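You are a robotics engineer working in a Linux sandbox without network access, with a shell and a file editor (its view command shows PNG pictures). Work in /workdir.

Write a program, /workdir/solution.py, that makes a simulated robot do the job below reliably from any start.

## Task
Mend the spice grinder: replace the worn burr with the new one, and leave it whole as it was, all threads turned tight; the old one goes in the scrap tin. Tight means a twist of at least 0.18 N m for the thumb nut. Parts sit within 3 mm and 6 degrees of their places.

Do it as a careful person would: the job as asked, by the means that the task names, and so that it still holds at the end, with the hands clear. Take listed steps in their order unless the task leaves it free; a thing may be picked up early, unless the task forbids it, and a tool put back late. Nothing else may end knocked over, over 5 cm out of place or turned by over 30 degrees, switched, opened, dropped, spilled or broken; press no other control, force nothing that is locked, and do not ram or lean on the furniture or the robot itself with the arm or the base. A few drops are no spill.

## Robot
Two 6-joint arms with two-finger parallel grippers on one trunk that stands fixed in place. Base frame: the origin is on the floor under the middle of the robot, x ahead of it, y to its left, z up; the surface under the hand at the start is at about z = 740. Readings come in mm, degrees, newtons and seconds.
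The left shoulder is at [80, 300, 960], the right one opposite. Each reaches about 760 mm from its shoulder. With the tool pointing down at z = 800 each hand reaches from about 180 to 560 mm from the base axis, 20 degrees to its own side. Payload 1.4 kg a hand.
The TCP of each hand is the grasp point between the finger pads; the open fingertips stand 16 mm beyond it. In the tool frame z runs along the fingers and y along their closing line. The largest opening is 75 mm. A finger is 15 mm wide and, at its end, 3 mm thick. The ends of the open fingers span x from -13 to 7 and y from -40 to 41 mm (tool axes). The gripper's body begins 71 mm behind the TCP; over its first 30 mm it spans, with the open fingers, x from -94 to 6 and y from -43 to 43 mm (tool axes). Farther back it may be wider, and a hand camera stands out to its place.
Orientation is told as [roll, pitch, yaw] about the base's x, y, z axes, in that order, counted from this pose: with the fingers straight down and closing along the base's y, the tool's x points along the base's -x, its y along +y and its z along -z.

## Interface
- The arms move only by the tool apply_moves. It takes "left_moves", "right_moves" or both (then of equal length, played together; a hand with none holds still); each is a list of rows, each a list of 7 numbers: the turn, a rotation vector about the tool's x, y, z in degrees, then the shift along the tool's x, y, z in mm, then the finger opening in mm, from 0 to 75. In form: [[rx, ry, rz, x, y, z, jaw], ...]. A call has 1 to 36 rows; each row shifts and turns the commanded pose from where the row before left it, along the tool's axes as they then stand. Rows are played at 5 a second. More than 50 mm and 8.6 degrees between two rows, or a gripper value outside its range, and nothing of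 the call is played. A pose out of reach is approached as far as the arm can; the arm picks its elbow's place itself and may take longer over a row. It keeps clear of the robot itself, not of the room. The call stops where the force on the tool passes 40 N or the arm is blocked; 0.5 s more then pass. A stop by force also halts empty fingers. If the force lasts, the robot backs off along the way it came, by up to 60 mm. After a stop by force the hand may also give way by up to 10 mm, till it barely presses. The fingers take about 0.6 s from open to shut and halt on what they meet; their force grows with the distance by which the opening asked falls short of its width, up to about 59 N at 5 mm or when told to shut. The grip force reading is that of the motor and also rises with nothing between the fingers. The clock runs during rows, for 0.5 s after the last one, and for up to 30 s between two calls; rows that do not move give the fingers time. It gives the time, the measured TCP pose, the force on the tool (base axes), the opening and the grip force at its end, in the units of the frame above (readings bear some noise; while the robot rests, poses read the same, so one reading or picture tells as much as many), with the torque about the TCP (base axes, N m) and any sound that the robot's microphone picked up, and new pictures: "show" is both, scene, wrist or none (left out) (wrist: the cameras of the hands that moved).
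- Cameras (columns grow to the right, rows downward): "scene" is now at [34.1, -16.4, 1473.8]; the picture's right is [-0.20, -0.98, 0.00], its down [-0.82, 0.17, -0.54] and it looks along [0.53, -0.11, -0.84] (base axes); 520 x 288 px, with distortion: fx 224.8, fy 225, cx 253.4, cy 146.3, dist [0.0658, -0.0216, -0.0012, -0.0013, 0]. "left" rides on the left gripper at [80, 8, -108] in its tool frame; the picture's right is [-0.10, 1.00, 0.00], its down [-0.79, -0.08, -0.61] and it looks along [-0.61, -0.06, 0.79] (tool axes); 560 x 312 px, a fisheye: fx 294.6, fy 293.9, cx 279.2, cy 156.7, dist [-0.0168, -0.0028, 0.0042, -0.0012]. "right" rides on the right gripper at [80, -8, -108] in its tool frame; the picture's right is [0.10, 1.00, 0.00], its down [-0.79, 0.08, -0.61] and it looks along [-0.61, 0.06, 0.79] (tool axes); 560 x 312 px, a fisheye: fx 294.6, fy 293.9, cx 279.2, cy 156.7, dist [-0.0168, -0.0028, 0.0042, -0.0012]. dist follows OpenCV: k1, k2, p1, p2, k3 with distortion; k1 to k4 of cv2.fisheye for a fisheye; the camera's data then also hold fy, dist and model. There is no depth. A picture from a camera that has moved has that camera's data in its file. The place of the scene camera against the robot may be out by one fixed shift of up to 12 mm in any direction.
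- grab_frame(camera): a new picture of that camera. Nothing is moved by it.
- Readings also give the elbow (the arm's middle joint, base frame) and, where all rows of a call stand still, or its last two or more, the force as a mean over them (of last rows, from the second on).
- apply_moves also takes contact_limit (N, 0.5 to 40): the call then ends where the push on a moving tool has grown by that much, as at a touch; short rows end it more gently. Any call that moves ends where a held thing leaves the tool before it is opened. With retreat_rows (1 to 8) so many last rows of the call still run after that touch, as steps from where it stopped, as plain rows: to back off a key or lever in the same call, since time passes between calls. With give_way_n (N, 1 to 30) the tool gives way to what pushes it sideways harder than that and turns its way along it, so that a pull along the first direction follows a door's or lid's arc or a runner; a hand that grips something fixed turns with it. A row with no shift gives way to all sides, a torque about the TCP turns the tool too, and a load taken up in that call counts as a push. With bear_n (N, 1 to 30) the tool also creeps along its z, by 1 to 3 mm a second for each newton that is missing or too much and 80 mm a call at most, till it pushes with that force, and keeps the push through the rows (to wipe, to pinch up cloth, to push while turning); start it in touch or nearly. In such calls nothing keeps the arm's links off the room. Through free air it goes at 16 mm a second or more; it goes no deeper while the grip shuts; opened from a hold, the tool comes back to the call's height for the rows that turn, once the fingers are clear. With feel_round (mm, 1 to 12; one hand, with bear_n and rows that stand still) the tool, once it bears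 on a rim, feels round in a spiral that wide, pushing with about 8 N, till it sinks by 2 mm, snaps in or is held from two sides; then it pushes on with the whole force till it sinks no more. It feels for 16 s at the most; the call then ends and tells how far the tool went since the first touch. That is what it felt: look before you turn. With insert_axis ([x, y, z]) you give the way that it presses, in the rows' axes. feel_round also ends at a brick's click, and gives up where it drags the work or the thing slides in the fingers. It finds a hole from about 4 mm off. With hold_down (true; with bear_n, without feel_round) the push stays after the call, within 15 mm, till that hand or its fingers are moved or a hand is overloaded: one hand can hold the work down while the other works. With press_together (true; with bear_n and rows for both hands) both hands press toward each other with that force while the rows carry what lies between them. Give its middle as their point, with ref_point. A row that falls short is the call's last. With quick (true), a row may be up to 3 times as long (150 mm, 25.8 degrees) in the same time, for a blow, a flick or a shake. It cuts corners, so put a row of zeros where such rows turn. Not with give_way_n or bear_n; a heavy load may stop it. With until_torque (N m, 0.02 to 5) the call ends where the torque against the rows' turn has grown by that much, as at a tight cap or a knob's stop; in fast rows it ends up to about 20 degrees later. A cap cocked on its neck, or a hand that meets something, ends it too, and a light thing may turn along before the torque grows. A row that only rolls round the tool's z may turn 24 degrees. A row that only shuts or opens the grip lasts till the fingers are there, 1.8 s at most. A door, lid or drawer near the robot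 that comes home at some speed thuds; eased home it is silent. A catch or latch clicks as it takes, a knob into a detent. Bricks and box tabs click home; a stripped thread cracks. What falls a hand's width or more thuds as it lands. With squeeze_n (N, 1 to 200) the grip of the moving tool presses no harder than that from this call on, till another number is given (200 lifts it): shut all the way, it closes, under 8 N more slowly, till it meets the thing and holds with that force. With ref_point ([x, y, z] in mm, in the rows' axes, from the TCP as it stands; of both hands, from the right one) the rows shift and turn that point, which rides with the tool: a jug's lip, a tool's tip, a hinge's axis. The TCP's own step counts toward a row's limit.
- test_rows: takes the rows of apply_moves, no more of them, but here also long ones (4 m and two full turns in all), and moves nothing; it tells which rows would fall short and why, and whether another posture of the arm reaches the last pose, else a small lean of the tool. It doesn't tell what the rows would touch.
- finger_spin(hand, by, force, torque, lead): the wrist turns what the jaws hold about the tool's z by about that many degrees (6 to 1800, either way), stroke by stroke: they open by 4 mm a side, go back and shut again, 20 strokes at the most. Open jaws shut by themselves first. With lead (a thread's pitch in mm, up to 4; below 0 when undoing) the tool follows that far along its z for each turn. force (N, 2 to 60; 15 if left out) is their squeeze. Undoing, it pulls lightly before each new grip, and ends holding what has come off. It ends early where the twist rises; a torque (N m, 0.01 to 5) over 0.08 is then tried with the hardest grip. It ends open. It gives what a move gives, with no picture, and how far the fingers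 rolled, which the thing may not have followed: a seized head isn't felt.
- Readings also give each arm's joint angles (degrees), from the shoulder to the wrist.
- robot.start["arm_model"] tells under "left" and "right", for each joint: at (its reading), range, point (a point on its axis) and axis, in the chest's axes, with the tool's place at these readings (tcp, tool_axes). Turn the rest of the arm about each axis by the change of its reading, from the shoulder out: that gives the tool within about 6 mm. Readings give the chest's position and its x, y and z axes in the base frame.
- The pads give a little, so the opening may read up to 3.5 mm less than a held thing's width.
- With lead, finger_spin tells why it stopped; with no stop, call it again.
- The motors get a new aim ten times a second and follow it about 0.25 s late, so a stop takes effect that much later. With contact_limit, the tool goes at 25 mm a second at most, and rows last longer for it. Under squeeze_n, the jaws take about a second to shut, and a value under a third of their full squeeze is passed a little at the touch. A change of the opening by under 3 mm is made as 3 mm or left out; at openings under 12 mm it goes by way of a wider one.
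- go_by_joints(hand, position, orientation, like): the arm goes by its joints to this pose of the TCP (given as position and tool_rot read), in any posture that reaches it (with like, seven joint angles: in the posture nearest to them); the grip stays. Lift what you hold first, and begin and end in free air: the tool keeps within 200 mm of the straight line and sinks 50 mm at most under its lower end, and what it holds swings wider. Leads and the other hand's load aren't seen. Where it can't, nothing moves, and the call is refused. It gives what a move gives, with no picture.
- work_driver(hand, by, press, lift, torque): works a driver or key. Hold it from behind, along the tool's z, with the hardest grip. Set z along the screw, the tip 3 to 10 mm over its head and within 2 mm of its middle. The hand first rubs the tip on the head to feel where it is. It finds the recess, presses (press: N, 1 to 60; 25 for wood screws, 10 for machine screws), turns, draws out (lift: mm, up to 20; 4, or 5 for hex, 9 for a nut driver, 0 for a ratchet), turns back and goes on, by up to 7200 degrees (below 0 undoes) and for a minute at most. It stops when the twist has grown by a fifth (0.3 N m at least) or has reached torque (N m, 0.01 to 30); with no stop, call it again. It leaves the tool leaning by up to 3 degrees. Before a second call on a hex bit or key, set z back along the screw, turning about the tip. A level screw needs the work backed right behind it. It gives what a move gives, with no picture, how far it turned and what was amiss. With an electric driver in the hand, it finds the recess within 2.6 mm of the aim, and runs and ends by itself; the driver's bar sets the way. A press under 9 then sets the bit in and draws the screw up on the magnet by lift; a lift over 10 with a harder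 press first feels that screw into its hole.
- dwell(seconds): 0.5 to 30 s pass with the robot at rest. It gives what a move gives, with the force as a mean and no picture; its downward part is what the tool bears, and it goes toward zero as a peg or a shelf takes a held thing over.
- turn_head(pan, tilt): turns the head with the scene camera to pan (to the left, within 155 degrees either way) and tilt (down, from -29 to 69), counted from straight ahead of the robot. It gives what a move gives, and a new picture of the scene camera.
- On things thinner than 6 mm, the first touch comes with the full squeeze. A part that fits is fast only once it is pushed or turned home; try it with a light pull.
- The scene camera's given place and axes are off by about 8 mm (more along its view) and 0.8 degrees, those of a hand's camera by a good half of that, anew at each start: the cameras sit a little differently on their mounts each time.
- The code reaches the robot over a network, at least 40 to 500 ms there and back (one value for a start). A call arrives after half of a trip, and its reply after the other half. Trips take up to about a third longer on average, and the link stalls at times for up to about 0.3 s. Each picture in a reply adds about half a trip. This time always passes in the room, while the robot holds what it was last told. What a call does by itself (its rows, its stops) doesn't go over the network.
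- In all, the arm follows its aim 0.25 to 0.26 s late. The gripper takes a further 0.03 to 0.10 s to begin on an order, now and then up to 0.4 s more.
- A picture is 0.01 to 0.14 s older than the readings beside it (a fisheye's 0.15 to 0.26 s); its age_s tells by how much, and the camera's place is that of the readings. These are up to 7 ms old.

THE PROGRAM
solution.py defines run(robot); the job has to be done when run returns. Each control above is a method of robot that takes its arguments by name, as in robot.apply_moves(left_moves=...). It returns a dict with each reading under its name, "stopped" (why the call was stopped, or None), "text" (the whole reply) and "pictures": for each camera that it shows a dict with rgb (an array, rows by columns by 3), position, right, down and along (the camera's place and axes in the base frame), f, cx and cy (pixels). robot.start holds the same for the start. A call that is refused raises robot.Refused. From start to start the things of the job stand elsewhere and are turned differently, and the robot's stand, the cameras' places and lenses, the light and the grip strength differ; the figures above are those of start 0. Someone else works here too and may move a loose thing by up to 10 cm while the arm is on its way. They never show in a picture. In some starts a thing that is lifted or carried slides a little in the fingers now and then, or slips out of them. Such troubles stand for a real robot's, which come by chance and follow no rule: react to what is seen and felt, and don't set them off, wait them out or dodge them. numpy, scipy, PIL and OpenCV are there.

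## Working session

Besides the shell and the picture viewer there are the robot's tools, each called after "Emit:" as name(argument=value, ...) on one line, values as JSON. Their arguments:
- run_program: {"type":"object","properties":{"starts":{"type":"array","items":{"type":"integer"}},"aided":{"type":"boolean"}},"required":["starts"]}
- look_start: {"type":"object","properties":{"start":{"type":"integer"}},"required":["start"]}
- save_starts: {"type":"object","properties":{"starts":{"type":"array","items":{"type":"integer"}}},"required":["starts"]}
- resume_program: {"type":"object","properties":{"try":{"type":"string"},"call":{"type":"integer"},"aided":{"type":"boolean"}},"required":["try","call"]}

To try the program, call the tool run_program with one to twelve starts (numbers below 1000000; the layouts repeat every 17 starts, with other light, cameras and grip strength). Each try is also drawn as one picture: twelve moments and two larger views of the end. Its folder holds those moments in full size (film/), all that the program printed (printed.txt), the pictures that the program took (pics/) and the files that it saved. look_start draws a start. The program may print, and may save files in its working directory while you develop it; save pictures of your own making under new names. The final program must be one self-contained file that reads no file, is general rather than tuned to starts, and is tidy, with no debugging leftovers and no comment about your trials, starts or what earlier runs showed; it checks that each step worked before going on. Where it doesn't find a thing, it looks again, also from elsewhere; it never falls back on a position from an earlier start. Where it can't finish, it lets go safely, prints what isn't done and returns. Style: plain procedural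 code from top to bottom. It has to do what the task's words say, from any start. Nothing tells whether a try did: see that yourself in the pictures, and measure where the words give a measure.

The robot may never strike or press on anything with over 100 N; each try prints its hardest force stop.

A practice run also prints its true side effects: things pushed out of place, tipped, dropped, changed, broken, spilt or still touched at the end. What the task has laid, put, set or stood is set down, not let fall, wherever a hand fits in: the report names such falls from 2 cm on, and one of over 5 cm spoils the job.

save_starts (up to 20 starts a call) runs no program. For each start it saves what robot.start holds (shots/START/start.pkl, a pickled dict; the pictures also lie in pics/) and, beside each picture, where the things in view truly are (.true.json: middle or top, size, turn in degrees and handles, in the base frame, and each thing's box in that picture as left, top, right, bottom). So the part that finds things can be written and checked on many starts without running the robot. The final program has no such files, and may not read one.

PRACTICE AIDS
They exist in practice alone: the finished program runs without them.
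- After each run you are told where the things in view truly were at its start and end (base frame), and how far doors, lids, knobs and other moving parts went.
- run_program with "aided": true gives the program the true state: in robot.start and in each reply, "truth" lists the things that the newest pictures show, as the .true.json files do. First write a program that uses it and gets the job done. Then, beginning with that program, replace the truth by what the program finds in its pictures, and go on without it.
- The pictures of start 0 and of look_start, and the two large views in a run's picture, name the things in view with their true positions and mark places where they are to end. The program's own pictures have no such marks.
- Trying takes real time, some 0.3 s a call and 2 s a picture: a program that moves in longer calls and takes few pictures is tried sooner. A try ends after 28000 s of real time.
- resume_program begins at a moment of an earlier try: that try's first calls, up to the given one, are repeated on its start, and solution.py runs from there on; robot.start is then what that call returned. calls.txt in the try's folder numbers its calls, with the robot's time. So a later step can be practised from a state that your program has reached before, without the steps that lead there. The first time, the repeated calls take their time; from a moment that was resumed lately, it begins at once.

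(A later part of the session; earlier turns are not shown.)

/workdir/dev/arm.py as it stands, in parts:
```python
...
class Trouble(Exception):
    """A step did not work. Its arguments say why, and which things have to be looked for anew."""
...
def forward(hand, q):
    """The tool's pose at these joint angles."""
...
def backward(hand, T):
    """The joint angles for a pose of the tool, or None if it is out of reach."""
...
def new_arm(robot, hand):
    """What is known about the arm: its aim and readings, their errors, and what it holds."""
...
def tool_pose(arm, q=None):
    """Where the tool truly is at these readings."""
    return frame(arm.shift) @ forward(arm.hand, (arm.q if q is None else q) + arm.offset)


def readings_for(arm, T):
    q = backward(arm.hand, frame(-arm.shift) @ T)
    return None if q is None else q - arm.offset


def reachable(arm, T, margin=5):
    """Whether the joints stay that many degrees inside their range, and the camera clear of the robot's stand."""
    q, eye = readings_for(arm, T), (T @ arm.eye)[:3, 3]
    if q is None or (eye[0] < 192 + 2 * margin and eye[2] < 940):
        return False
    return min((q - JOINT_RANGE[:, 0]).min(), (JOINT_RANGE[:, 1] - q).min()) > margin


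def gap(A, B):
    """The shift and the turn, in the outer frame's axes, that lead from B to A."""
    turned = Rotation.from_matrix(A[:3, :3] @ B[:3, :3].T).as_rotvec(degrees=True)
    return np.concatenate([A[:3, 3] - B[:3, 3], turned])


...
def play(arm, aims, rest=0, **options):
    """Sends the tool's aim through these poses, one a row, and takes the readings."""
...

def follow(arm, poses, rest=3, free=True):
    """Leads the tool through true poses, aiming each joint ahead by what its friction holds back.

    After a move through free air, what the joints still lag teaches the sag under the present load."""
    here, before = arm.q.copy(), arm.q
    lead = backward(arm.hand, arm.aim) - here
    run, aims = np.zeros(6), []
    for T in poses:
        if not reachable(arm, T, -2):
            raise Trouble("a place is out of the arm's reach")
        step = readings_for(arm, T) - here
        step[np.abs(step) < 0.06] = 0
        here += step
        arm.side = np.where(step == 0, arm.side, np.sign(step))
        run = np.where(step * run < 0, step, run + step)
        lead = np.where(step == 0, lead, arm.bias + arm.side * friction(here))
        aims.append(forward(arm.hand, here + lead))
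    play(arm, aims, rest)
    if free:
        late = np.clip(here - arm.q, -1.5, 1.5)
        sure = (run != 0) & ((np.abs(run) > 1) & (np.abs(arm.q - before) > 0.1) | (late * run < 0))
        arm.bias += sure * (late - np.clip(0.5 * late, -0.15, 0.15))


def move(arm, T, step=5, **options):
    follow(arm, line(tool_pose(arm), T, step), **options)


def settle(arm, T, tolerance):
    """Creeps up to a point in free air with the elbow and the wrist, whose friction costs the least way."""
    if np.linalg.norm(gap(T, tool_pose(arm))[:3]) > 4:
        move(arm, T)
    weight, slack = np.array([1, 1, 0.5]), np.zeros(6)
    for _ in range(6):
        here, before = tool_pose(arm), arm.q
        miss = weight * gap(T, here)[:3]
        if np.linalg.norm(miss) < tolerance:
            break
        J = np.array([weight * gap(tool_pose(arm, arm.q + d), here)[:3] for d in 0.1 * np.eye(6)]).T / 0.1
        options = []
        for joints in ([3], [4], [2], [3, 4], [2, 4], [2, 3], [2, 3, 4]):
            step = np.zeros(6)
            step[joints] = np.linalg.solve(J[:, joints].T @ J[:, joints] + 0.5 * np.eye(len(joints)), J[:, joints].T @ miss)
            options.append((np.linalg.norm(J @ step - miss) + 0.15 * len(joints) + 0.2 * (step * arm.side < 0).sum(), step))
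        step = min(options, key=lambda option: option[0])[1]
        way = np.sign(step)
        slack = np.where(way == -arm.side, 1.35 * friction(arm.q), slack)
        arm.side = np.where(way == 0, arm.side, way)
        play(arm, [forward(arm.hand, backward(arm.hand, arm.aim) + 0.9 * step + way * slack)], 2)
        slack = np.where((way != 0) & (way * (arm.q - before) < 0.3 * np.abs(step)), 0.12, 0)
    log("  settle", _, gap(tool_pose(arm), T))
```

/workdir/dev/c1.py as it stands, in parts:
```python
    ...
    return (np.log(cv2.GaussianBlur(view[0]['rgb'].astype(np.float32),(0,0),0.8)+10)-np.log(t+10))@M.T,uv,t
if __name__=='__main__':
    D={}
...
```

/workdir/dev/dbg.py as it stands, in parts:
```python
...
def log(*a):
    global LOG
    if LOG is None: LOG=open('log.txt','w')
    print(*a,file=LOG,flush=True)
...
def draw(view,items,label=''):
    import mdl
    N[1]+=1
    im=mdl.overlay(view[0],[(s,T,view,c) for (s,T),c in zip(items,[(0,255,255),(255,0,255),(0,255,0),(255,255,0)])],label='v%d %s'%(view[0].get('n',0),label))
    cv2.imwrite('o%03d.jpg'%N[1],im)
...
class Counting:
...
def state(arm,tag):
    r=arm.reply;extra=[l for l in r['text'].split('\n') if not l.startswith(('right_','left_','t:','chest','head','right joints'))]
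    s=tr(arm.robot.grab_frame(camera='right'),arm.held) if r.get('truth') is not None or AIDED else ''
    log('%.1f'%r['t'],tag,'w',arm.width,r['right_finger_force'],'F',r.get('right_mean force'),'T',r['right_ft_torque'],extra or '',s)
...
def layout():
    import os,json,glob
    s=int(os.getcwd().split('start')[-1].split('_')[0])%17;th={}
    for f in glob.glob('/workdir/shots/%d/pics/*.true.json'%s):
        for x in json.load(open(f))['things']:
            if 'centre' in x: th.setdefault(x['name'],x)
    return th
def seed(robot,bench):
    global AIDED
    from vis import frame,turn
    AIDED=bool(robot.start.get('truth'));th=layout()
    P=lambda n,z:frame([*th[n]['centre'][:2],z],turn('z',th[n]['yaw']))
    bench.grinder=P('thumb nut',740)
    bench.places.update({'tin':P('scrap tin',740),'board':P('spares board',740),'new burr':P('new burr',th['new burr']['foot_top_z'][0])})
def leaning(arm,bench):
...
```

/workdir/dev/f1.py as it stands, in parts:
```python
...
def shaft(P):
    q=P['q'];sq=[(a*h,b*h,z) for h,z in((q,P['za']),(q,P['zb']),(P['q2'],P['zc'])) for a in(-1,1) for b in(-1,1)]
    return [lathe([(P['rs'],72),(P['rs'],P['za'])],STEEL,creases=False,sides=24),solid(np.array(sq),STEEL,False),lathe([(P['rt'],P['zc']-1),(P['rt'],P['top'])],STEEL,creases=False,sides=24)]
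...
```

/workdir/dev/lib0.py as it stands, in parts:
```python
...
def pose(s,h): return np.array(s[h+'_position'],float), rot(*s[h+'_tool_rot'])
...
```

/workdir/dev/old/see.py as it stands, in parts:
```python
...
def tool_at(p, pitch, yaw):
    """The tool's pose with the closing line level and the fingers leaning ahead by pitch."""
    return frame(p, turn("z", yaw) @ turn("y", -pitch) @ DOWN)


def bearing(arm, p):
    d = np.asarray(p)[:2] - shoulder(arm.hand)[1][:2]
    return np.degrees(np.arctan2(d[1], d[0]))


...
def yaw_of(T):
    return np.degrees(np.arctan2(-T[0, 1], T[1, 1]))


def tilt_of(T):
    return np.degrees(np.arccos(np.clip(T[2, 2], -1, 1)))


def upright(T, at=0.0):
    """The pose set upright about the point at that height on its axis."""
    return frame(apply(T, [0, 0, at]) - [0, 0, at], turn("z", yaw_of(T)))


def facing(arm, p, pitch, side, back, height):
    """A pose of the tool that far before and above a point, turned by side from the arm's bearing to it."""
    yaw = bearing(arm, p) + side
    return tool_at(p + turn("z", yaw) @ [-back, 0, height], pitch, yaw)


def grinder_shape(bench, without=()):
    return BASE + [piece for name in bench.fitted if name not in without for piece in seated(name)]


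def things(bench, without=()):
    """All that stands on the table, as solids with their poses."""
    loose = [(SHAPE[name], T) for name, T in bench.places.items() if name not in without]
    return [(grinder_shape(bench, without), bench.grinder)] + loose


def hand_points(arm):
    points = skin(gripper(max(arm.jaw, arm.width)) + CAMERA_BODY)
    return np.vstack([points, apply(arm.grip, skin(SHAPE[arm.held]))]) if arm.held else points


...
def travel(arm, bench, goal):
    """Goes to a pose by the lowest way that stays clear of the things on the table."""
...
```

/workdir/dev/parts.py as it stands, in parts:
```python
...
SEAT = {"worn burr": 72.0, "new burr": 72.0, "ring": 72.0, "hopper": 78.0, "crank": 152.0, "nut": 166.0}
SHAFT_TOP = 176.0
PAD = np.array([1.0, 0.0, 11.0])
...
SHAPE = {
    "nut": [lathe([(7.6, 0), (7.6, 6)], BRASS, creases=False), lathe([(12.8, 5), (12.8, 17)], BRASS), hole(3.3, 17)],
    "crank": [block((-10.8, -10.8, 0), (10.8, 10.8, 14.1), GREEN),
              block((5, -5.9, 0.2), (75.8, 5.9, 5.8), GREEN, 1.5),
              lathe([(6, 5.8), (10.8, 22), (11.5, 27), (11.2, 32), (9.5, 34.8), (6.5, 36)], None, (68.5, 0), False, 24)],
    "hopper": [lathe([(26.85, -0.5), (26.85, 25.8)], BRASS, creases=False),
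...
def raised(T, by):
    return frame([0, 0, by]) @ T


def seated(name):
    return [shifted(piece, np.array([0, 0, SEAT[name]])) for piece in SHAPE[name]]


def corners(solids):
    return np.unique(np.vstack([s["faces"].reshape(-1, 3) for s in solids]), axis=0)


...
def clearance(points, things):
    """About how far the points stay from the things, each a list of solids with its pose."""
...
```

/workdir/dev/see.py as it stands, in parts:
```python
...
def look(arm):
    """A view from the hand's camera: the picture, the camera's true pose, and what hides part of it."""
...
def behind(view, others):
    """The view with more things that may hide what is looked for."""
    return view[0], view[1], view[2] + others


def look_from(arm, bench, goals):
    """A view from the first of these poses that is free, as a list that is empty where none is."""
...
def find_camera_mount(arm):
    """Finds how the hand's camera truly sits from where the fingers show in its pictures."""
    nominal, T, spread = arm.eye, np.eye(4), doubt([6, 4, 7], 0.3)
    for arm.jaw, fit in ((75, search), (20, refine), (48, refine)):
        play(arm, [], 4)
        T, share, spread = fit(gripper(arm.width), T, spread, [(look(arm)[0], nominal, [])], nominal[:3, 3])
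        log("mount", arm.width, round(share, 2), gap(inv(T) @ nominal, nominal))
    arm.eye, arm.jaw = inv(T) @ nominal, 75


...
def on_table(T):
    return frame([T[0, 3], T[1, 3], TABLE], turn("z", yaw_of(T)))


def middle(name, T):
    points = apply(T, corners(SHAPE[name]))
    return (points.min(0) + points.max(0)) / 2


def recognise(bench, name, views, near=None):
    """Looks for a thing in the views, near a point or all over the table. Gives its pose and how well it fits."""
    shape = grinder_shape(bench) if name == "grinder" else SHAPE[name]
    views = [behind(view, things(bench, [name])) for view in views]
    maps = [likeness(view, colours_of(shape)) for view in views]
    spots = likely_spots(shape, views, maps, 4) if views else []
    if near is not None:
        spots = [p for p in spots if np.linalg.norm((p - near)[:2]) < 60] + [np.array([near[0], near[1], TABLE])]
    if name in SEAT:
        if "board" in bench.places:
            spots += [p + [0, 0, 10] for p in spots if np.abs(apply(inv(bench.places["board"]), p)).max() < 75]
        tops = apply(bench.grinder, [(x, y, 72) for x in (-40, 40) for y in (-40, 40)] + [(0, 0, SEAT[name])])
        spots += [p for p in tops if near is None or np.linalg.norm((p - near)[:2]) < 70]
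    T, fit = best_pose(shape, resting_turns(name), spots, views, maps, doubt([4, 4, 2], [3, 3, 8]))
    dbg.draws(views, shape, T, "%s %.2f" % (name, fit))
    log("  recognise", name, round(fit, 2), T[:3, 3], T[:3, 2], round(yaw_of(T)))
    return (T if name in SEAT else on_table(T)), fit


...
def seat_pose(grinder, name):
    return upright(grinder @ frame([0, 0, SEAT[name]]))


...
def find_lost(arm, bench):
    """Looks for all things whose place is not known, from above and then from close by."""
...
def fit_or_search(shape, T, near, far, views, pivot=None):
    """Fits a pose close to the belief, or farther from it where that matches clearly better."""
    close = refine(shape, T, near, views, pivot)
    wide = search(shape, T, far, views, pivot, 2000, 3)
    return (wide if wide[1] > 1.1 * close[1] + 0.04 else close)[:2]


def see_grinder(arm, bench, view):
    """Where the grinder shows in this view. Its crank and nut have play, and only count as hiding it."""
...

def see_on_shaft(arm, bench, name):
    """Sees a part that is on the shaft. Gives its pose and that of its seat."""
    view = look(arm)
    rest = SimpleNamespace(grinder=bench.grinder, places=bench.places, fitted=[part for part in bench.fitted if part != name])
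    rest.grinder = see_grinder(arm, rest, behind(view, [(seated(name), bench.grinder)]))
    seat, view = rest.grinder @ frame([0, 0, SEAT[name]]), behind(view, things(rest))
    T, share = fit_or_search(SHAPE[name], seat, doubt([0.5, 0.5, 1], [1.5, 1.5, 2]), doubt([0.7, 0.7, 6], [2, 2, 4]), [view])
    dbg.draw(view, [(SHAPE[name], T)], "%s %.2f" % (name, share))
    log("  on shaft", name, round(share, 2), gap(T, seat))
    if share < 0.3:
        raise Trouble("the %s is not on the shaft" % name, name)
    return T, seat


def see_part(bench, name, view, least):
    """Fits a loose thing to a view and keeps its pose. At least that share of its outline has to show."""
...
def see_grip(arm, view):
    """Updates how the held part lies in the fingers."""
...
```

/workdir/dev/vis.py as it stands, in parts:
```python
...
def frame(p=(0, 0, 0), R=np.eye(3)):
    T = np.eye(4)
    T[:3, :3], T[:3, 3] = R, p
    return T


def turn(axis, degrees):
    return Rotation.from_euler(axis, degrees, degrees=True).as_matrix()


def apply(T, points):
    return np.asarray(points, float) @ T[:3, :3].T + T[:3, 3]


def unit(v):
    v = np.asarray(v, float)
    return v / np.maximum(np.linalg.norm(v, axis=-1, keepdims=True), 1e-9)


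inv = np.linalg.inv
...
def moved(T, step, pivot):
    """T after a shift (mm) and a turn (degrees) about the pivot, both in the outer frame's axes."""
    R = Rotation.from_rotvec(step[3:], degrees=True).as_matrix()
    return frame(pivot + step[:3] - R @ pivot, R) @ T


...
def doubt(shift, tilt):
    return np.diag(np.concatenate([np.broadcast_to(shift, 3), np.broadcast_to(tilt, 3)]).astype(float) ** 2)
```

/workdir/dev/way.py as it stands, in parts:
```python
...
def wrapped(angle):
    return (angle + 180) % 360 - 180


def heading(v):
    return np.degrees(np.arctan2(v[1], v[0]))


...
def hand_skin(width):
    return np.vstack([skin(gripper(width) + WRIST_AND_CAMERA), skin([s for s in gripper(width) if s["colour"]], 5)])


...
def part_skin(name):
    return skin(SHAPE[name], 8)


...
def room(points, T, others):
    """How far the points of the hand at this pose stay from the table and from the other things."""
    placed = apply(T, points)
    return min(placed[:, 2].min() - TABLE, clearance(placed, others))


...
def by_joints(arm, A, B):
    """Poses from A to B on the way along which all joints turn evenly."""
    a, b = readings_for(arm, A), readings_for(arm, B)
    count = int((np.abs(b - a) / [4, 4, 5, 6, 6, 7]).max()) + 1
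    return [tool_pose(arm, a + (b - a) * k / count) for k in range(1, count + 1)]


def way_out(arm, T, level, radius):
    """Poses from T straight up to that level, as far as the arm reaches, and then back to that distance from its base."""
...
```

```bash
cd /workdir/dev; grep -h "^mount" ../runs/013_start*/log.txt | awk '{print $3}' | tr '\n' ' '; python3 - <<'E'
s=open('arm.py').read()
s=s.replace('''    if free:
        late =''','''    if free and force(arm)[2] < 5:
        late =''')
s=s.replace('''def follow(arm''','''def force(arm):
    return np.array(arm.reply.get(arm.hand + "_mean force") or arm.reply[arm.hand + "_contact_force"])


def follow(arm''')
s=s.replace('''def settle(arm, T, tolerance):
    """Creeps up to a point in free air with the elbow and the wrist, whose friction costs the least way."""''','''def settle(arm, T, tolerance, point=(0, 0, 0)):
    """Brings a point of the tool to where it lies at T, creeping with the elbow and the wrist, in free air."""''')
s=s.replace('''        here, before = tool_pose(arm), arm.q
        miss = weight * gap(T, here)[:3]
''','''        here, before = apply(tool_pose(arm), point), arm.q
        miss = weight * (apply(T, point) - here)
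''')
s=s.replace('''J = np.array([weight * gap(tool_pose(arm, arm.q + d), here)[:3] for d in 0.1 * np.eye(6)]).T / 0.1''','''J = np.array([weight * (apply(tool_pose(arm, arm.q + d), point) - here) for d in 0.1 * np.eye(6)]).T / 0.1''')
s=s.replace('''log("  settle", _, gap(tool_pose(arm), T))''','''log("  settle", _, apply(tool_pose(arm), point) - apply(T, point))''')
open('arm.py','w').write(s)
s=open('see.py').read()
s=s.replace('''def see_on_shaft(arm, bench, name):
    """Sees a part that is on the shaft. Gives its pose and that of its seat."""
    view = look(arm)
    rest = SimpleNamespace(grinder=bench.grinder, places=bench.places, fitted=[part for part in bench.fitted if part != name])
    rest.grinder = see_grinder(arm, rest, behind(view, [(seated(name), bench.grinder)]))
    seat, view = rest.grinder @ frame([0, 0, SEAT[name]]), behind(view, things(rest))
    T, share = fit_or_search(SHAPE[name], seat, doubt([0.5, 0.5, 1], [1.5, 1.5, 2]), doubt([0.7, 0.7, 6], [2, 2, 4]), [view])
''','''def see_on_shaft(arm, bench, name, height=0):
    """Sees a part that is on the shaft about that high over its seat. Gives the seat, and how the part lies against it."""
    pic, camera, hiding = look(arm)
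    view, fitted = (pic, camera, hiding[:1]), [part for part in bench.fitted if part != name]
    rest = SimpleNamespace(grinder=bench.grinder, places=bench.places, fitted=fitted)
    rest.grinder = see_grinder(arm, rest, behind(view, [(seated(name), raised(bench.grinder, height))]))
    seat, view = rest.grinder @ frame([0, 0, SEAT[name]]), behind(view, things(rest))
    near, far = doubt([0.5, 0.5, 1], [1.5, 1.5, 2]), doubt([0.7, 0.7, 5], [2, 2, 4])
    T, share = fit_or_search(SHAPE[name], raised(seat, height), near, far, [view])
''')
s=s.replace('''name)
    return T, seat
''','''name)
    return upright(seat), gap(T, seat)
''')
s=s.replace('''    arm.eye, arm.jaw = inv(T) @ nominal, 75
''','''    if share < 0.4:
        raise Trouble("the fingers cannot be made out")
    arm.eye, arm.jaw = inv(T) @ nominal, 75
''')
open('see.py','w').write(s)
E
cat > hand.py <<'E'
from see import *

SQUEEZE = 35
LEAST_PITCH, MOST_PITCH = -40, 46
# How far the fingers lean against a part's axis on the shaft, so that the shaft's tip stays clear of the palm.
LEAN = {"nut": 30, "crank": 30, "hopper": 30, "ring": 45, "worn burr": 45, "new burr": 45}
# Where a part can be gripped, the best first: a point in its own frame, and its width there.
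BURR_HOLDS = [((0, 0, 11.5), 32), ((0, 0, 14.3), 32), ((0, 0, 7), 32)]
HOLDS = {"nut": [((0, 0, 10.6), 25), ((0, 0, 13), 25), ((0, 0, 8), 25)],
         "crank": [((0, 0, 14.4), 21.6), ((0, 0, 16), 21.6), ((68.5, 0, 27), 22.5)],
         "hopper": [((0, 0, 62), 19), ((0, 0, 14), 53.7)],
         "ring": [((0, 0, 16), 45)], "worn burr": BURR_HOLDS, "new burr": BURR_HOLDS}


def pad_at(p, pitch, yaw):
    """The tool's pose that has the middle of its pads at a point."""
    return tool_at(p, pitch, yaw) @ frame(-PAD)


def lean_of(grip):
    return np.degrees(np.arctan2(-grip[0, 2], -grip[2, 2]))


def holds(arm):
    return abs(arm.width - arm.span) < 3.5


def close_on(arm, name, place, width, squeeze=SQUEEZE):
    grip = inv(tool_pose(arm)) @ place
    arm.jaw, arm.span, arm.empty_bias = 0, width, arm.bias.copy()
    play(arm, [], 1, squeeze_n=squeeze)
    if not holds(arm):
        raise Trouble("the fingers missed the %s" % name, name)
    if abs(grip[1, 3]) < 6:
        grip[1, 3] = 0
    arm.held, arm.grip = name, grip


def let_go(arm, spare=14):
    arm.jaw, arm.held, arm.bias = min(75, arm.span + spare), None, arm.empty_bias
    play(arm, [], 2)


def check_held(arm):
    """Makes sure that the part is still in the fingers, and sees how it lies there."""
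    if not holds(arm):
        raise Trouble("the %s has left the fingers" % arm.held)
    view = look(arm)
    see_grip(arm, view)
    return view


def forget(bench, name):
    """Marks a thing as one that has to be looked for."""
    for thing in ["board", name] if name == "new burr" else [name]:
        bench.places.pop(thing, None)
        bench.fitted = [part for part in bench.fitted if part != thing]
        bench.lost = [other for other in bench.lost if other != thing] + [thing]


def lift_height(bench, place):
    """How far a part has to go straight up to be clear of what it stands on or in."""
    x, y, z = place[:3, 3] - bench.grinder[:3, 3]
    return max(35, SHAFT_TOP + 12 - z) if np.hypot(x, y) < 15 else 35


def back_off(arm, bench):
    """Gets the hand up into free air after a mishap, with the part if it still holds one that is loose."""
    play(arm, [], 3)
    if arm.held and not holds(arm):
        forget(bench, arm.held)
    if arm.jaw == 0 and (arm.held is None or arm.held in bench.lost + bench.fitted):
        let_go(arm, 22)
    lift = lift_height(bench, tool_pose(arm) @ arm.grip) if arm.held else 35
    follow(arm, way_out(arm, tool_pose(arm), min(tool_pose(arm)[2, 3] + lift, 1010), 800)[1:], free=False)


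def hand_fits(arm, tool, opening, others, heights):
    """Whether the hand can take this pose and those heights above it. The fingers may come nearer to things than the rest."""
    points, poses = hand_skin(opening), [raised(tool, z) for z in heights]
    fingers, body = points[points[:, 2] > -45], points[points[:, 2] <= -45]
    return (all(reachable(arm, T, 4) for T in poses)
            and all(room(fingers, T, others) > 0.5 and room(body, T, others) > 5 for T in poses))


def choose_grip(arm, bench, name, place):
    """The handiest way to grip a part that lies so: its pose in the tool's frame, its width and the opening to come with."""
    toward, lift, others = bearing(arm, place[:3, 3]), lift_height(bench, place), things(bench, [name])
    yaws = heading(place[:3, 0]) + np.array([90, -90]) if name == "crank" else toward + np.arange(-110, 111, 5)
    changes = np.array([0, 5, 10, -4] + ([] if lift > 35 else [-10, 20, -20, 35, -35, 50, -50, 70, -70]))
    options = []
    for yaw in yaws:
        ahead, skew, up = turn("z", -yaw) @ place[:3, 2]
        tilt = np.degrees(np.arctan2(ahead, up))
        cost = 0.15 * abs(wrapped(yaw - toward)) + 100 * abs(skew)
        if name == "crank":
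            cost += 30 * (wrapped(heading(place[:3, 0]) - yaw) * crank_side(arm, bench) < 0)
        elif abs(skew) > 0.14:
            continue
        for pitch in np.unique(np.clip(wrapped(LEAN[name] - tilt) + changes, LEAST_PITCH, MOST_PITCH)):
            options += [(cost + abs(wrapped(pitch + tilt - LEAN[name])) + 4 * rank + 3 * (spare < 22), pitch, yaw, rank, spare)
                        for rank in range(len(HOLDS[name])) for spare in (22, 12)]
    for cost, pitch, yaw, rank, spare in sorted(options):
        point, width = HOLDS[name][rank]
        tool, opening = pad_at(apply(place, point), pitch, yaw), min(75, round(width + spare))
        if (hand_fits(arm, tool, opening, others, (0, 14, 28, lift))
                and all(clearance(apply(raised(tool, z), hand_skin(opening)), [(SHAPE[name], place)]) > -3 for z in (0, 14))):
            log("  choose", name, "cost %.0f pitch %.0f side %.0f" % (cost, pitch, wrapped(yaw - toward)), rank, spare, "lean %.0f" % lean_of(inv(tool) @ place))
            return inv(tool) @ place, width, opening
    raise Trouble("the %s lies out of reach" % name, name)


def crank_side(arm, bench):
    """1 where the crank belongs to the left as the arm faces the grinder, -1 where to the right."""
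    return np.sign(wrapped(yaw_of(bench.grinder) - bearing(arm, bench.grinder[:3, 3])))


def pose_of(bench, name):
    if name in bench.fitted:
        return seat_pose(bench.grinder, name)
    return upright(bench.places[name]) if tilt_of(bench.places[name]) < 7 else bench.places[name]


def see_place(arm, bench, name, least):
    if name in bench.fitted:
        return seat_pose(see_grinder(arm, bench, look(arm)), name)
    see_part(bench, name, look(arm), least)
    return pose_of(bench, name)


def take(arm, bench, name):
    """Grips a part, wherever it is, and lifts it clear."""
    place = pose_of(bench, name)
    grip, width, arm.jaw = choose_grip(arm, bench, name, place)
    travel(arm, bench, raised(place @ inv(grip), 28))
    for height, least in ((8, 0.5 if name == "crank" else 0.36), (0, 0.3)):
        place = see_place(arm, bench, name, least)
        move(arm, raised(place @ inv(grip), height))
    settle(arm, place @ inv(grip), 0.8)
    close_on(arm, name, place if name in bench.fitted else see_place(arm, bench, name, 0.25), width)
    dbg.state(arm, "gripped")
    bench.places.pop(name, None)
    bench.fitted = [part for part in bench.fitted if part != name]
    lift = lift_height(bench, place)
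    for height in np.linspace(0, lift, int(lift / 36) + 2)[1:]:
        move(arm, raised(place @ inv(grip), height), 6, rest=2)
        log("  lift", gap(tool_pose(arm), raised(place @ inv(grip), height)))
    if gap(tool_pose(arm) @ arm.grip, place)[2] < lift - 10:
        raise Trouble("the %s does not come up" % name)
    check_held(arm)


def in_the_way(arm, bench, points):
    """Whether something with these points would stand where the hand needs room at the tin or the new burr."""
    for name in {"tin", "new burr"} & set(bench.places):
        p = bench.places[name][:3, 3]
        ahead, aside, _ = ((points - p) @ turn("z", bearing(arm, p))).T
        if ((ahead > -220) & (ahead < 70) & (np.abs(aside) < 62)).any():
            return True
    return False


def parking(arm, bench):
    """The tool's pose that puts the held part on a clear place of the table, as upright as the grip allows."""
    lean, stances, spots = lean_of(arm.grip), [], []
    for side in (0, 30, -30, 60, -60, 85, -85, 108, -108):
        for pitch in np.unique(np.clip(lean + np.array([0, -8, 8]), LEAST_PITCH, MOST_PITCH)):
            turned = wrapped(heading((tool_at((0, 0, 0), pitch, side) @ arm.grip)[:3, 0]) - 90 * crank_side(arm, bench))
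            stances.append((4 * abs(lean - pitch) + 0.2 * abs(side) + abs(turned) * (arm.held == "crank"), pitch, side))
    rightmost = bearing(arm, bench.places["board"][:3, 3]) - 5
    for angle in np.arange(max(rightmost, -40), 58, 3):
        for p in (polar(arm, radius, angle, TABLE) for radius in range(320, 490, 20)):
            away = p - bench.grinder[:3, 3]
            if p[0] > 330 and away[0] < 60 and np.linalg.norm(away) > 140:
                burr = np.linalg.norm(p - bench.places["new burr"][:3, 3]) if "new burr" in bench.places else 200
                spots.append((0.04 * np.linalg.norm(away) + 4 * (away[1] < 0) + 0.3 * max(170 - burr, 0), p))
    points, own, others = hand_points(arm), apply(arm.grip, part_skin(arm.held)), things(bench)
    options = sorted((cost + more + 0.6 * (45 - margin), pitch, side, k, margin) for cost, pitch, side in stances
                     for k, (more, _) in enumerate(spots) for margin in (45, 30, 15))
    for cost, pitch, side, k, margin in options:
        tool = tool_at(spots[k][1], pitch, bearing(arm, spots[k][1]) + side)
        tool = raised(tool, TABLE - apply(tool, points)[:, 2].min())
        if (not in_the_way(arm, bench, apply(tool, own)) and all(reachable(arm, raised(tool, z), 7) for z in (0, 40))
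                and all(clearance(apply(raised(tool, z), points), others) > margin for z in (0, 60))):
            log("  parking", tool[:3, 3], "cost %.0f pitch %.0f side %.0f margin %d" % (cost, pitch, side, margin))
            return tool
    raise Trouble("there is no room on the table for the %s" % arm.held)


def lowered(arm, tool, level):
    """The pose at the height where the lowest point of the hand and its load is at that level."""
    return raised(tool, level - apply(tool, hand_points(arm))[:, 2].min())


def release(arm, bench, tool, spare):
    """Lowers the held part to this pose of the tool, lets go and draws the hand up. Gives the part's pose."""
    move(arm, raised(tool, 9))
    settle(arm, raised(tool, 9), 2)
    move(arm, raised(tool, -2), 2.5, free=False)
    dbg.state(arm, "down")
    name, place = arm.held, tool_pose(arm) @ arm.grip
    bench.places[name] = upright(place) if tilt_of(place) < 15 else place
    let_go(arm, spare)
    move(arm, raised(tool, 30), 8)
    return place


def set_down(arm, bench):
    """Puts the held part on the table. One that may topple there is looked for anew."""
    name, tool = arm.held, parking(arm, bench)
    travel(arm, bench, raised(tool, 25))
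    check_held(arm)
    if tilt_of(release(arm, bench, lowered(arm, tool, TABLE), 20)) < 15:
        see_part(bench, name, look(arm), 0.36)
    else:
        forget(bench, name)
E
cat > job.py <<'E'
from hand import *

THREAD_PITCH = 1.0
TIGHT = 0.24


def swing(arm, tool, axis, angle, rise=0.0, **options):
    """Swings the hand from that pose round an upright axis, rising that much on the way. Gives the pose at the end."""
    poses = [moved(tool, k * np.array([0, 0, rise, 0, 0, angle]), axis) for k in np.linspace(0, 1, int(abs(angle) / 7.5) + 2)[1:]]
    follow(arm, poses, **options)
    return poses[-1]


def nut_pose(place, yaw):
    return pad_at(apply(place, HOLDS["nut"][0][0]), LEAN["nut"], yaw)


def stroke_range(arm, bench):
    """The two directions between which the hand can swing round the nut."""
    seat = seat_pose(bench.grinder, "nut")
    toward = bearing(arm, seat[:3, 3])
    ends = [max(a for a in range(0, 86, 5) if a == 0 or reachable(arm, raised(nut_pose(seat, toward + way * a), 28), 8))
            for way in (-1, 1)]
    return toward - ends[0], toward + ends[1]


def reach_nut(arm, bench, yaw):
    """Brings the open fingers round the nut. Gives its height over its seat."""
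    arm.jaw = 47
    travel(arm, bench, raised(nut_pose(seat_pose(bench.grinder, "nut"), yaw), 30))
    seat, off = see_on_shaft(arm, bench, "nut", 3)
    move(arm, raised(nut_pose(seat, yaw), off[2] + 8))
    move(arm, raised(nut_pose(seat, yaw), off[2]))
    return off[2]


def grip_nut(arm, bench, yaw, height, squeeze):
    """Looks at the nut between the open fingers and grips it. Gives its pose and its height over its seat."""
    seat, off = see_on_shaft(arm, bench, "nut", height)
    place = raised(seat, off[2])
    settle(arm, nut_pose(place, yaw), 1.2)
    close_on(arm, "nut", place, HOLDS["nut"][0][1], squeeze)
    return place, off[2]


def unscrew(arm, bench):
    """Turns the nut up its thread, stroke by stroke, until it comes away in the fingers."""
    first, last = stroke_range(arm, bench)
    height, heights, rise = reach_nut(arm, bench, first), [], THREAD_PITCH * (last - first) / 360
    while len(heights) * rise < 10:
        place, height = grip_nut(arm, bench, first, height, SQUEEZE)
        tool = swing(arm, nut_pose(place, first), place[:3, 3], last - first, rise, rest=1, free=False)
        dbg.state(arm, "undo %d" % len(heights))
        height += rise
        heights.append(height)
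        if height > 5.5 or (len(heights) > 3 and height < heights[-4] + rise):
            move(arm, raised(tool, 7), 2, free=False)
            if see_on_shaft(arm, bench, "nut", height + 3.5)[1][2] > height + 3.5:
                bench.fitted.remove("nut")
                move(arm, raised(tool, 22), 4)
                check_held(arm)
                return
            move(arm, tool, 3, rest=1, free=False)
        let_go(arm)
        swing(arm, tool, place[:3, 3], first - last, rest=4)
    raise Trouble("the nut does not come off")


def pick(arm, bench, name):
    """Sees to it that the part is in the fingers."""
    if arm.held is None and name == "nut" and name in bench.fitted:
        unscrew(arm, bench)
    elif arm.held is None:
        take(arm, bench, name)


def park(arm, bench, name):
    pick(arm, bench, name)
    set_down(arm, bench)


def tin_pose(arm, bench):
    """The tool's pose that has the held part inside the tin, as low over its floor as the arm reaches."""
    tin, options = bench.places["tin"], []
    own, others = apply(arm.grip, part_skin(arm.held)), things(bench, ["tin"])
    walls = [(SHAPE["tin"][1:], tin)]
    for pitch in range(30, 67, 3):
        for short in (0, 8, 14, 20, 26):
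            tool = facing(arm, tin[:3, 3], pitch, 0, 7 + short, 0)
            tool = lowered(arm, tool, TABLE + 4.5)
            drop = apply(tool, own)[:, 2].min() - TABLE
            options.append((drop + 0.2 * short + 0.2 * abs(pitch - lean_of(arm.grip)), pitch, short, tool))
    for cost, pitch, short, tool in sorted(options, key=lambda option: option[0]):
        poses = [raised(tool, z) for z in (0, 15, 45)]
        if (all(reachable(arm, T, 3) for T in poses) and room(hand_points(arm), poses[2], others) > 8
                and all(clearance(apply(T, np.vstack([own, hand_skin(round(arm.span + 10))])), walls + others) > 3 for T in poses)):
            log("  tin", pitch, short, "drop %.1f" % (apply(tool, own)[:, 2].min() - TABLE - 4), tool[:3, 3])
            return tool
    raise Trouble("the tin is out of reach", "tin")


def see_tin(arm, bench):
    """Looks at the tin from before it, and gives that view."""
    stances = [(pitch, 0, back, 80) for back in (70, 110, 150, 200) for pitch in (25, 35)]
    views = look_from(arm, bench, [facing(arm, bench.places["tin"][:3, 3], *stance) for stance in stances])
    if not views:
        raise Trouble("the tin is out of sight", "tin")
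    bench.places["tin"] = on_table(see_part(bench, "tin", views[0], 0.4))
    return views[0]


def scrap(arm, bench, name):
    """Lays a part on the floor of the tin."""
    pick(arm, bench, name)
    see_tin(arm, bench)
    travel(arm, bench, raised(tin_pose(arm, bench), 45))
    bench.places["tin"] = on_table(see_part(bench, "tin", check_held(arm), 0.3))
    release(arm, bench, tin_pose(arm, bench), 10)
    view = see_tin(arm, bench)
    inside = apply(inv(bench.places["tin"]), middle(name, bench.places[name]))
    shape, tin = [(SHAPE[name], bench.places[name])], [(SHAPE["tin"], bench.places["tin"])]
    dbg.draw(behind(view, tin), shape, "scrap")


def fitting_pose(arm, bench):
    """The held part's pose in its seat as the hand can bring it there, or None if the grip does not suit."""
    name, seat = arm.held, seat_pose(bench.grinder, arm.held)
    if not -6 < lean_of(arm.grip) - LEAN[name] < 12 or np.linalg.norm(apply(inv(arm.grip), PAD)[:2]) > 9:
        return None
    side = wrapped(yaw_of(seat @ inv(arm.grip)) - bearing(arm, seat[:3, 3]))
    turns = [0] if name == "crank" else [0] * (name == "hopper" and abs(side) < 45) + [a - side for a in (0, -25, 25, -50, 50)]
    for angle in turns:
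        place = seat @ frame(R=turn("z", angle))
        if all(reachable(arm, raised(place @ inv(arm.grip), z), 3) for z in (0, SHAFT_TOP + 17 - SEAT[name])):
            return place
    return None


def hover(arm, bench, seat):
    """Holds the part just over the tip of the shaft, on its axis. Gives the seat as it shows from there."""
    name = arm.held
    above, tolerance = SHAFT_TOP + 3 - SEAT[name], 0.9 if name in ("crank", "nut") else 1.4
    travel(arm, bench, raised(seat @ inv(arm.grip), above + 14))
    for _ in range(5):
        tip = apply(see_grinder(arm, bench, check_held(arm)), [0, 0, SHAFT_TOP])
        seat = frame(tip - [0, 0, SHAFT_TOP - SEAT[name]], seat[:3, :3])
        miss = gap(tool_pose(arm) @ arm.grip, raised(seat, above))
        log("  hover", miss)
        if np.linalg.norm(miss[:2]) < tolerance and abs(miss[2]) < 2.5:
            break
        settle(arm, raised(seat @ inv(arm.grip), above), 0.7 * tolerance, arm.grip[:3, 3])
    return seat


def sink(arm, seat, height):
    """Lowers the held part on the shaft to that height over its seat, feeling round where it is caught."""
    for k in range(14):
        aside = turn("z", 137.5 * k) @ [(1 + 0.15 * k) * (k > 0), 0, 0]
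        move(arm, frame(aside) @ raised(seat @ inv(arm.grip), height - 3), 3)
        miss = gap(tool_pose(arm) @ arm.grip, raised(seat, height))
        log("  sink", k, round(height, 1), miss, force(arm))
        if miss[2] < 2.5:
            return
        if k % 4 == 1:
            check_held(arm)
    raise Trouble("the %s does not go down the shaft" % arm.held)


def fit(arm, bench, name):
    """Puts a part into its seat on the shaft; the nut onto the end of its thread."""
    for _ in range(5):
        pick(arm, bench, name)
        seat = fitting_pose(arm, bench)
        if seat is not None:
            break
        set_down(arm, bench)
        find_lost(arm, bench)
    else:
        raise Trouble("the %s cannot be gripped the right way up" % name)
    seat = hover(arm, bench, seat)
    below = [(grinder_shape(bench), bench.grinder)]
    fingers = apply(seat_pose(bench.grinder, name) @ inv(seat) @ seat @ inv(arm.grip), hand_skin(round(arm.width)))
    end = 5.5 if name == "nut" else next(z for z in range(20) if clearance(fingers + [0, 0, z], below) > 0)
    top = SHAFT_TOP + 3 - SEAT[name]
    for height in np.linspace(top, end, int((top - end) / 17) + 2)[1:]:
        sink(arm, seat, height)
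    dbg.state(arm, "down")
    bench.fitted.append(name)
    if name == "nut":
        swing(arm, raised(seat @ inv(arm.grip), end - 2), seat[:3, 3], stroke_range(arm, bench)[0] - yaw_of(tool_pose(arm)), free=False)
    let_go(arm)
    move(arm, raised(tool_pose(arm), 28), 8)
    seat, off = see_on_shaft(arm, bench, name, end * (name == "nut"))
    dbg.state(arm, "fitted")
    if off[2] > (8 if name == "nut" else 2.5):
        bench.fitted.remove(name)
        bench.places[name] = moved(seat, off, seat[:3, 3])
        raise Trouble("the %s is not down in its seat" % name)


def twist(arm, axis):
    """The torque that the hand feels about an upright axis."""
    lever = (tool_pose(arm)[:3, 3] - axis) / 1000
    return arm.reply[arm.hand + "_ft_torque"][2] + np.cross(lever, force(arm))[2]


def screw_on(arm, bench, name):
    """Runs the nut down its thread and turns it tight, in small steps once the twist rises above that of free turning."""
    if name not in bench.fitted:
        fit(arm, bench, name)
    last, first = stroke_range(arm, bench)
    height, heights, idle, squeeze = reach_nut(arm, bench, first), [], [], 28
    while len(heights) < 5 or height < heights[-5] - 0.5 or (height < 1 and squeeze < 55 and len(heights) < 40):
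        place, height = grip_nut(arm, bench, first, height, squeeze)
        heights.append(height)
        tool, left, net, firm = nut_pose(place, first), first - last, 0, 0
        while left > 3:
            step = min(left, 90 if height > 1.2 else 20 if net < 0.07 else 7)
            tool = swing(arm, tool, place[:3, 3], -step, -THREAD_PITCH * step / 360, rest=2, free=False)
            left -= step
            idle += [twist(arm, place[:3, 3])] * (height > 1.2)
            net = twist(arm, place[:3, 3]) - (np.median(idle) if idle else 0.1)
            firm = firm + 1 if net > TIGHT and height < 1.2 else 0
            dbg.state(arm, "screw %d left %d net %.2f" % (len(heights), left, net))
            if firm == 2 or (firm and net > TIGHT + 0.08):
                let_go(arm)
                move(arm, raised(tool, 35), 8)
                return
        squeeze += 8 * (net > 0.12 and left < 4 and height < 0.3)
        let_go(arm)
        swing(arm, tool, place[:3, 3], first - last, rest=4)
    if height > 1:
        unscrew(arm, bench)
    raise Trouble("the nut does not turn tight")


def straighten(arm, bench, name):
    """Turns the crank back by its knob where the nut has dragged it round within its play."""
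    knob, width = HOLDS[name][-1]
    seat = seat_pose(bench.grinder, name)
    grip = inv(pad_at(apply(seat, knob), 30, bearing(arm, apply(seat, knob)))) @ seat
    arm.jaw = 50
    travel(arm, bench, raised(seat @ inv(grip), 25))
    seat, off = see_on_shaft(arm, bench, name)
    if abs(off[5]) < 2.5:
        return
    place = seat @ frame(R=turn("z", off[5]))
    move(arm, raised(place @ inv(grip), 6))
    settle(arm, place @ inv(grip), 1.2)
    close_on(arm, name, place, width, 15)
    for _ in range(6):
        swing(arm, tool_pose(arm), seat[:3, 3], -off[5], free=False)
        seat, off = see_on_shaft(arm, bench, name)
        if abs(off[5]) < 1.2:
            break
    let_go(arm, 22)
    move(arm, raised(tool_pose(arm), 35), 8)
    if abs(see_on_shaft(arm, bench, name)[1][5]) > 4:
        raise Trouble("the crank stays askew")


def rest_pose(arm):
    angle = bearing(arm, tool_pose(arm)[:3, 3])
    return tool_at(polar(arm, 300, angle, 1010), 15, angle)


def get_ready(arm, bench, name):
    """Rises straight up, clear of all that may stand on the table, and finds how the camera sits."""
    start = tool_pose(arm)
    poses = [start]
    for z in np.arange(start[2, 3] + 20, 1010, 20):
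        leaning = [tool_at([*start[:2, 3], z], pitch, yaw_of(start)) for pitch in range(0, 60, 3)]
        poses += [T for T in leaning if reachable(arm, T, 3)][:1]
    follow(arm, poses[1:] + by_joints(arm, poses[-1], rest_pose(arm)), 4)
    find_camera_mount(arm)
    bench.lost = ["grinder", "tin", "board", "new burr"]


def persist(arm, bench, step, name):
    """Does a step. After a mishap it backs off, looks for what has gone astray and tries again."""
    for attempt in range(7):
        try:
            if attempt:
                back_off(arm, bench)
            find_lost(arm, bench)
            step(arm, bench, name)
            return True
        except Trouble as trouble:
            print("%s: %s" % (name, trouble.args[0]))
            log("TROUBLE", arm.reply["t"], trouble.args)
            for thing in trouble.args[1:]:
                forget(bench, thing)
    return False


STEPS = [(get_ready, "camera", "set up the hand's camera"),
         (park, "nut", "unscrew the nut"), (park, "crank", "take off the crank"),
         (park, "hopper", "take off the hopper"), (park, "ring", "take off the ring"),
         (scrap, "worn burr", "put the worn burr in the tin"), (fit, "new burr", "fit the new burr"),
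         (fit, "ring", "fit the ring"), (fit, "hopper", "fit the hopper"), (fit, "crank", "fit the crank"),
         (screw_on, "nut", "turn the nut tight"), (straighten, "crank", "set the crank straight")]


def withdraw(arm, bench, name):
    """Sets down what is still held, and draws the hand back."""
    if arm.held:
        set_down(arm, bench)
    arm.jaw = 75
    travel(arm, bench, rest_pose(arm))


def run(robot):
    robot = dbg.Counting(robot)
    arm = new_arm(robot, "right")
    bench = SimpleNamespace(grinder=None, fitted=["worn burr", "ring", "hopper", "crank", "nut"], places={}, lost=[])
    work(arm, bench, list(STEPS))


def work(arm, bench, steps):
    while steps:
        dbg.step("%02d %s" % (len(STEPS) - len(steps), steps[0][1]), arm, bench)
        if not persist(arm, bench, *steps[0][:2]):
            break
        steps.pop(0)
    bench.lost = []
    persist(arm, bench, withdraw, "hand")
    print("Not done: " + "; ".join(step[2] for step in steps) if steps else "The grinder is mended.")
E
grep -n "def pick\|def fit\b\|def fit(" *.py
```

```text
0.69 0.62 0.71 0.75 0.62 0.77 0.77 0.63 0.73 0.76 0.65 0.76 0.77 0.61 0.79 0.74 0.68 0.75 0.79 0.6 0.7 0.73 0.62 0.74 find.py:17:def pick(image, uv):
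job.py:69:def pick(arm, bench, name):
job.py:169:def fit(arm, bench, name):
```

```bash
cd /workdir/dev; python3 - <<'E'
s=open('job.py').read()
s=s.replace('def pick(','def get_hold(').replace('    pick(arm, bench','    get_hold(arm, bench').replace('def fit(','def put_on(').replace('(fit, "','(put_on, "').replace('        fit(arm, bench, name)','        put_on(arm, bench, name)')
s=s.replace('''    fingers = apply(seat_pose(bench.grinder, name) @ inv(seat) @ seat @ inv(arm.grip), hand_skin(round(arm.width)))
    end = 5.5 if name == "nut" else next(z for z in range(20) if clearance(fingers + [0, 0, z], below) > 0)
''','''    fingers = apply(frame(seat_pose(bench.grinder, name)[:3, 3], seat[:3, :3]) @ inv(arm.grip), hand_skin(round(arm.width)))
    end = 5.5 if name == "nut" else next((z for z in range(9) if clearance(fingers + [0, 0, z], below) > 0), 9)
''')
a=s.index('def scrap(');b=s.index('def fitting_pose')
s=s[:a]+'''def in_tin(bench, name):
    return name in bench.places and (np.abs(apply(inv(bench.places["tin"]), middle(name, bench.places[name]))) < [46, 36, 30]).all()


def scrap(arm, bench, name):
    """Lays a part on the floor of the tin."""
    if in_tin(bench, name):
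        return
    get_hold(arm, bench, name)
    see_tin(arm, bench)
    travel(arm, bench, raised(tin_pose(arm, bench), 45))
    bench.places["tin"] = on_table(see_part(bench, "tin", check_held(arm), 0.3))
    laid = release(arm, bench, tin_pose(arm, bench), 10)
    bench.places[name], fit = recognise(bench, name, [see_tin(arm, bench)], middle(name, laid))
    if fit < 0.25 or not in_tin(bench, name):
        raise Trouble("the %s does not show in the tin" % name, name)


'''+s[b:]
a=s.index('    for k in range(14):');b=s.index('        log("  sink"')
s=s[:a]+'''    for k in range(14):
        goal = frame(turn("z", 137.5 * k) @ [(0.8 + 0.13 * k) * (k > 0), 0, 0]) @ raised(seat @ inv(arm.grip), height)
        if force(arm)[2] > 5 and k:
            move(arm, raised(goal, miss[2] + 2), 2, rest=1, free=False)
        move(arm, raised(goal, -3), 3)
        miss = gap(tool_pose(arm) @ arm.grip, raised(seat, height))
'''+s[b:]
open('job.py','w').write(s)
s=open('hand.py').read()
s=s.replace('''rightmost = bearing(arm, bench.places["board"][:3, 3]) - 5''','''rightmost = bearing(arm, bench.places.get("board", bench.grinder)[:3, 3]) - 5''')
open('hand.py','w').write(s)
E
cat > dry.py <<'E'
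"""Geometric dry run of the planner on the saved layouts."""
import sys,os,json,glob,time,pickle
import job,hand,see,way,find,parts,arm as armm,vis,dbg
from job import *
MODS=[job,hand,see,way,find,parts,armm]
def patch(name,f):
    for m in MODS:
        if hasattr(m,name): setattr(m,name,f)
OUT=[];S=SimpleNamespace()
patch('log',lambda *a:OUT.append(' '.join(map(str,a))))
for n in('state','step','draw','draws','keep'): setattr(dbg,n,lambda *a,**k:None)
def follow_(arm,poses,rest=3,free=True):
    for T in poses:
        if not reachable(arm,T,-2): raise Trouble('unreachable %s'%T[:3,3].round())
    if poses: arm.q=readings_for(arm,poses[-1])
    S.rows+=len(poses)+rest+3
def play_(arm,aims,rest=0,**o):
    arm.width=arm.span if arm.jaw==0 else arm.jaw;S.rows+=rest+5
patch('follow',follow_);patch('play',play_)
patch('settle',lambda arm,T,tol,point=None:follow_(arm,[T]))
patch('look',lambda arm:(None,None,[]));patch('see_grip',lambda *a:None);patch('find_camera_mount',lambda a:None)
patch('see_grinder',lambda arm,bench,view:bench.grinder)
patch('see_part',lambda bench,name,view,least:bench.places[name])
patch('force',lambda arm:np.zeros(3))
def on_shaft(arm,bench,name,height=0): return seat_pose(bench.grinder,name),np.array([0,0,height+(1 if arm.held=='nut' and S.undo else 0) if name=='nut' else 0,0,0,4*(S.k<2 and name=='crank' and 'nut' in bench.fitted)],float)
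patch('see_on_shaft',on_shaft)
patch('recognise',lambda bench,name,views,near=None:(bench.places[name],1))
patch('screw_on',lambda arm,bench,name:(job.put_on(arm,bench,name),job.reach_nut(arm,bench,job.stroke_range(arm,bench)[1]),move(arm,raised(tool_pose(arm),35))))
def forget_(bench,name):
    T=bench.places.get(name)
    if T is not None: OUT.append('  FORGET %s tilt %.0f'%(name,tilt_of(T)));bench.places[name]=settle_part(name,T)
def settle_part(name,T):
    t=tilt_of(T);allow={'nut':18,'hopper':18,'crank':22,'ring':30}.get(name,36)
    R=upright(T)[:3,:3] if t<allow else None
    if R is None:
        rest=min([r for r in RESTS[name] if r>40 and not('burr' in name and r==90)],key=lambda r:abs(r-t))
        R=Rotation.from_rotvec(unit(np.cross([0,0,1],T[:3,2]))*(rest-t),degrees=True).as_matrix()@T[:3,:3]
    if name=='crank' and t<allow: R=turn('z',heading(T[:3,0]))
    return rest_at(name,R,middle(name,T))
def rest_at(name,R,p):
    P=corners(SHAPE[name])@R.T;lo,hi=P.min(0),P.max(0)
    return frame([p[0]-(lo[0]+hi[0])/2,p[1]-(lo[1]+hi[1])/2,TABLE-lo[2]],R)
patch('forget',forget_)
def layout(s):
    th={}
    for f in glob.glob('/workdir/shots/%d/pics/*.true.json'%s):
        for x in json.load(open(f))['things']:
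            if 'centre' in x: th.setdefault(x['name'],x)
    return th
def setup(s,seed=0):
    th=layout(s);start=pickle.load(open('/workdir/shots/%d/start.pkl'%s,'rb'))
    arm=new_arm(SimpleNamespace(start=start),'right');r=np.random.default_rng(seed+100*s)
    if seed:
        arm.offset=r.normal(size=6)*[.5,.8,.8,3.5,2.5,3.5];home=backward('right',tool_at(polar(arm,320,0,880),0,0))
        arm.shift=forward('right',home)[:3,3]-forward('right',home+arm.offset)[:3,3]
    P=lambda n,z:frame([*th[n]['centre'][:2],z],turn('z',th[n]['yaw']))
    bench=SimpleNamespace(grinder=P('thumb nut',740),fitted=["worn burr","ring","hopper","crank","nut"],places={'tin':P('scrap tin',740),'board':P('spares board',740),'new burr':P('new burr',750)},lost=[])
    if th['new burr']['tilt']>5:
        c=np.array(th['new burr']['centre']);B=bench.places['board'];l=apply(inv(B),c)[:2]/[50,55];k=np.abs(l).argmax();out=B[:3,k]*np.sign(l[k])
        R=Rotation.from_rotvec(np.cross([0,0,1],out)*th['new burr']['tilt'],degrees=True).as_matrix()
        bench.places['new burr']=rest_at('new burr',R,c)
    S.rows=0;S.k=0;S.undo=True;OUT.clear()
    return arm,bench
def go(arm,bench,steps):
    for step,name,_ in steps:
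        t=time.time()
        try:
            getattr(job,step.__name__)(arm,bench,name);bench.lost=[]
        except Trouble as e: OUT.append('  FAIL %s %s %s'%(step.__name__,name,e.args));return False
        if name=='nut': S.undo=False
        if time.time()-t>8: OUT.append('  SLOW %s %.0f'%(name,time.time()-t))
    return True
if __name__=='__main__':
    seed=int(sys.argv[1])
    for s in map(int,sys.argv[2:]) if sys.argv[2:] else range(17):
        arm,bench=setup(s,seed);ok=go(arm,bench,STEPS[:-1]+[(withdraw,'hand','')])
        print('==',s,ok,S.rows/5,stroke_range(arm,bench)-bearing(arm,bench.grinder[:3,3]))
        for l in OUT:
            if l.split()[0] in('parking','tin','FAIL','SLOW','FORGET') or (l.split()[0]=='choose' and ('burr' in l or int(l.split('cost ')[1].split()[0])>12)): print(l)
E
time python3 dry.py 0 0 12 14 2>&1 | tail -50
```

```text
Traceback (most recent call last):
  File "/workdir/dev/dry.py", line 76, in <module>
    arm,bench=setup(s,seed);ok=go(arm,bench,STEPS[:-1]+[(withdraw,'hand','')])
                               ~~^^^^^^^^^^^^^^^^^^^^^^^^^^^^^^^^^^^^^^^^^^^^^
  File "/workdir/dev/dry.py", line 68, in go
    getattr(job,step.__name__)(arm,bench,name);bench.lost=[]
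    ~~~~~~~~~~~~~~~~~~~~~~~~~~^^^^^^^^^^^^^^^^
  File "/workdir/dev/job.py", line 180, in put_on
    seat = fitting_pose(arm, bench)
  File "/workdir/dev/job.py", line 136, in fitting_pose
    turns = [0] if name == "crank" else [0] * (name == "hopper" and abs(side) < 45) + [a - side for a in (0, -25, 25, -50, 50)]
                                        ~~~~^~~~~~~~~~~~~~~~~~~~~~~~~~~~~~~~~~~~~~~
TypeError: can't multiply sequence by non-int of type 'numpy.bool'
real	0m5.143s
user	0m5.032s
sys	0m0.166s
```

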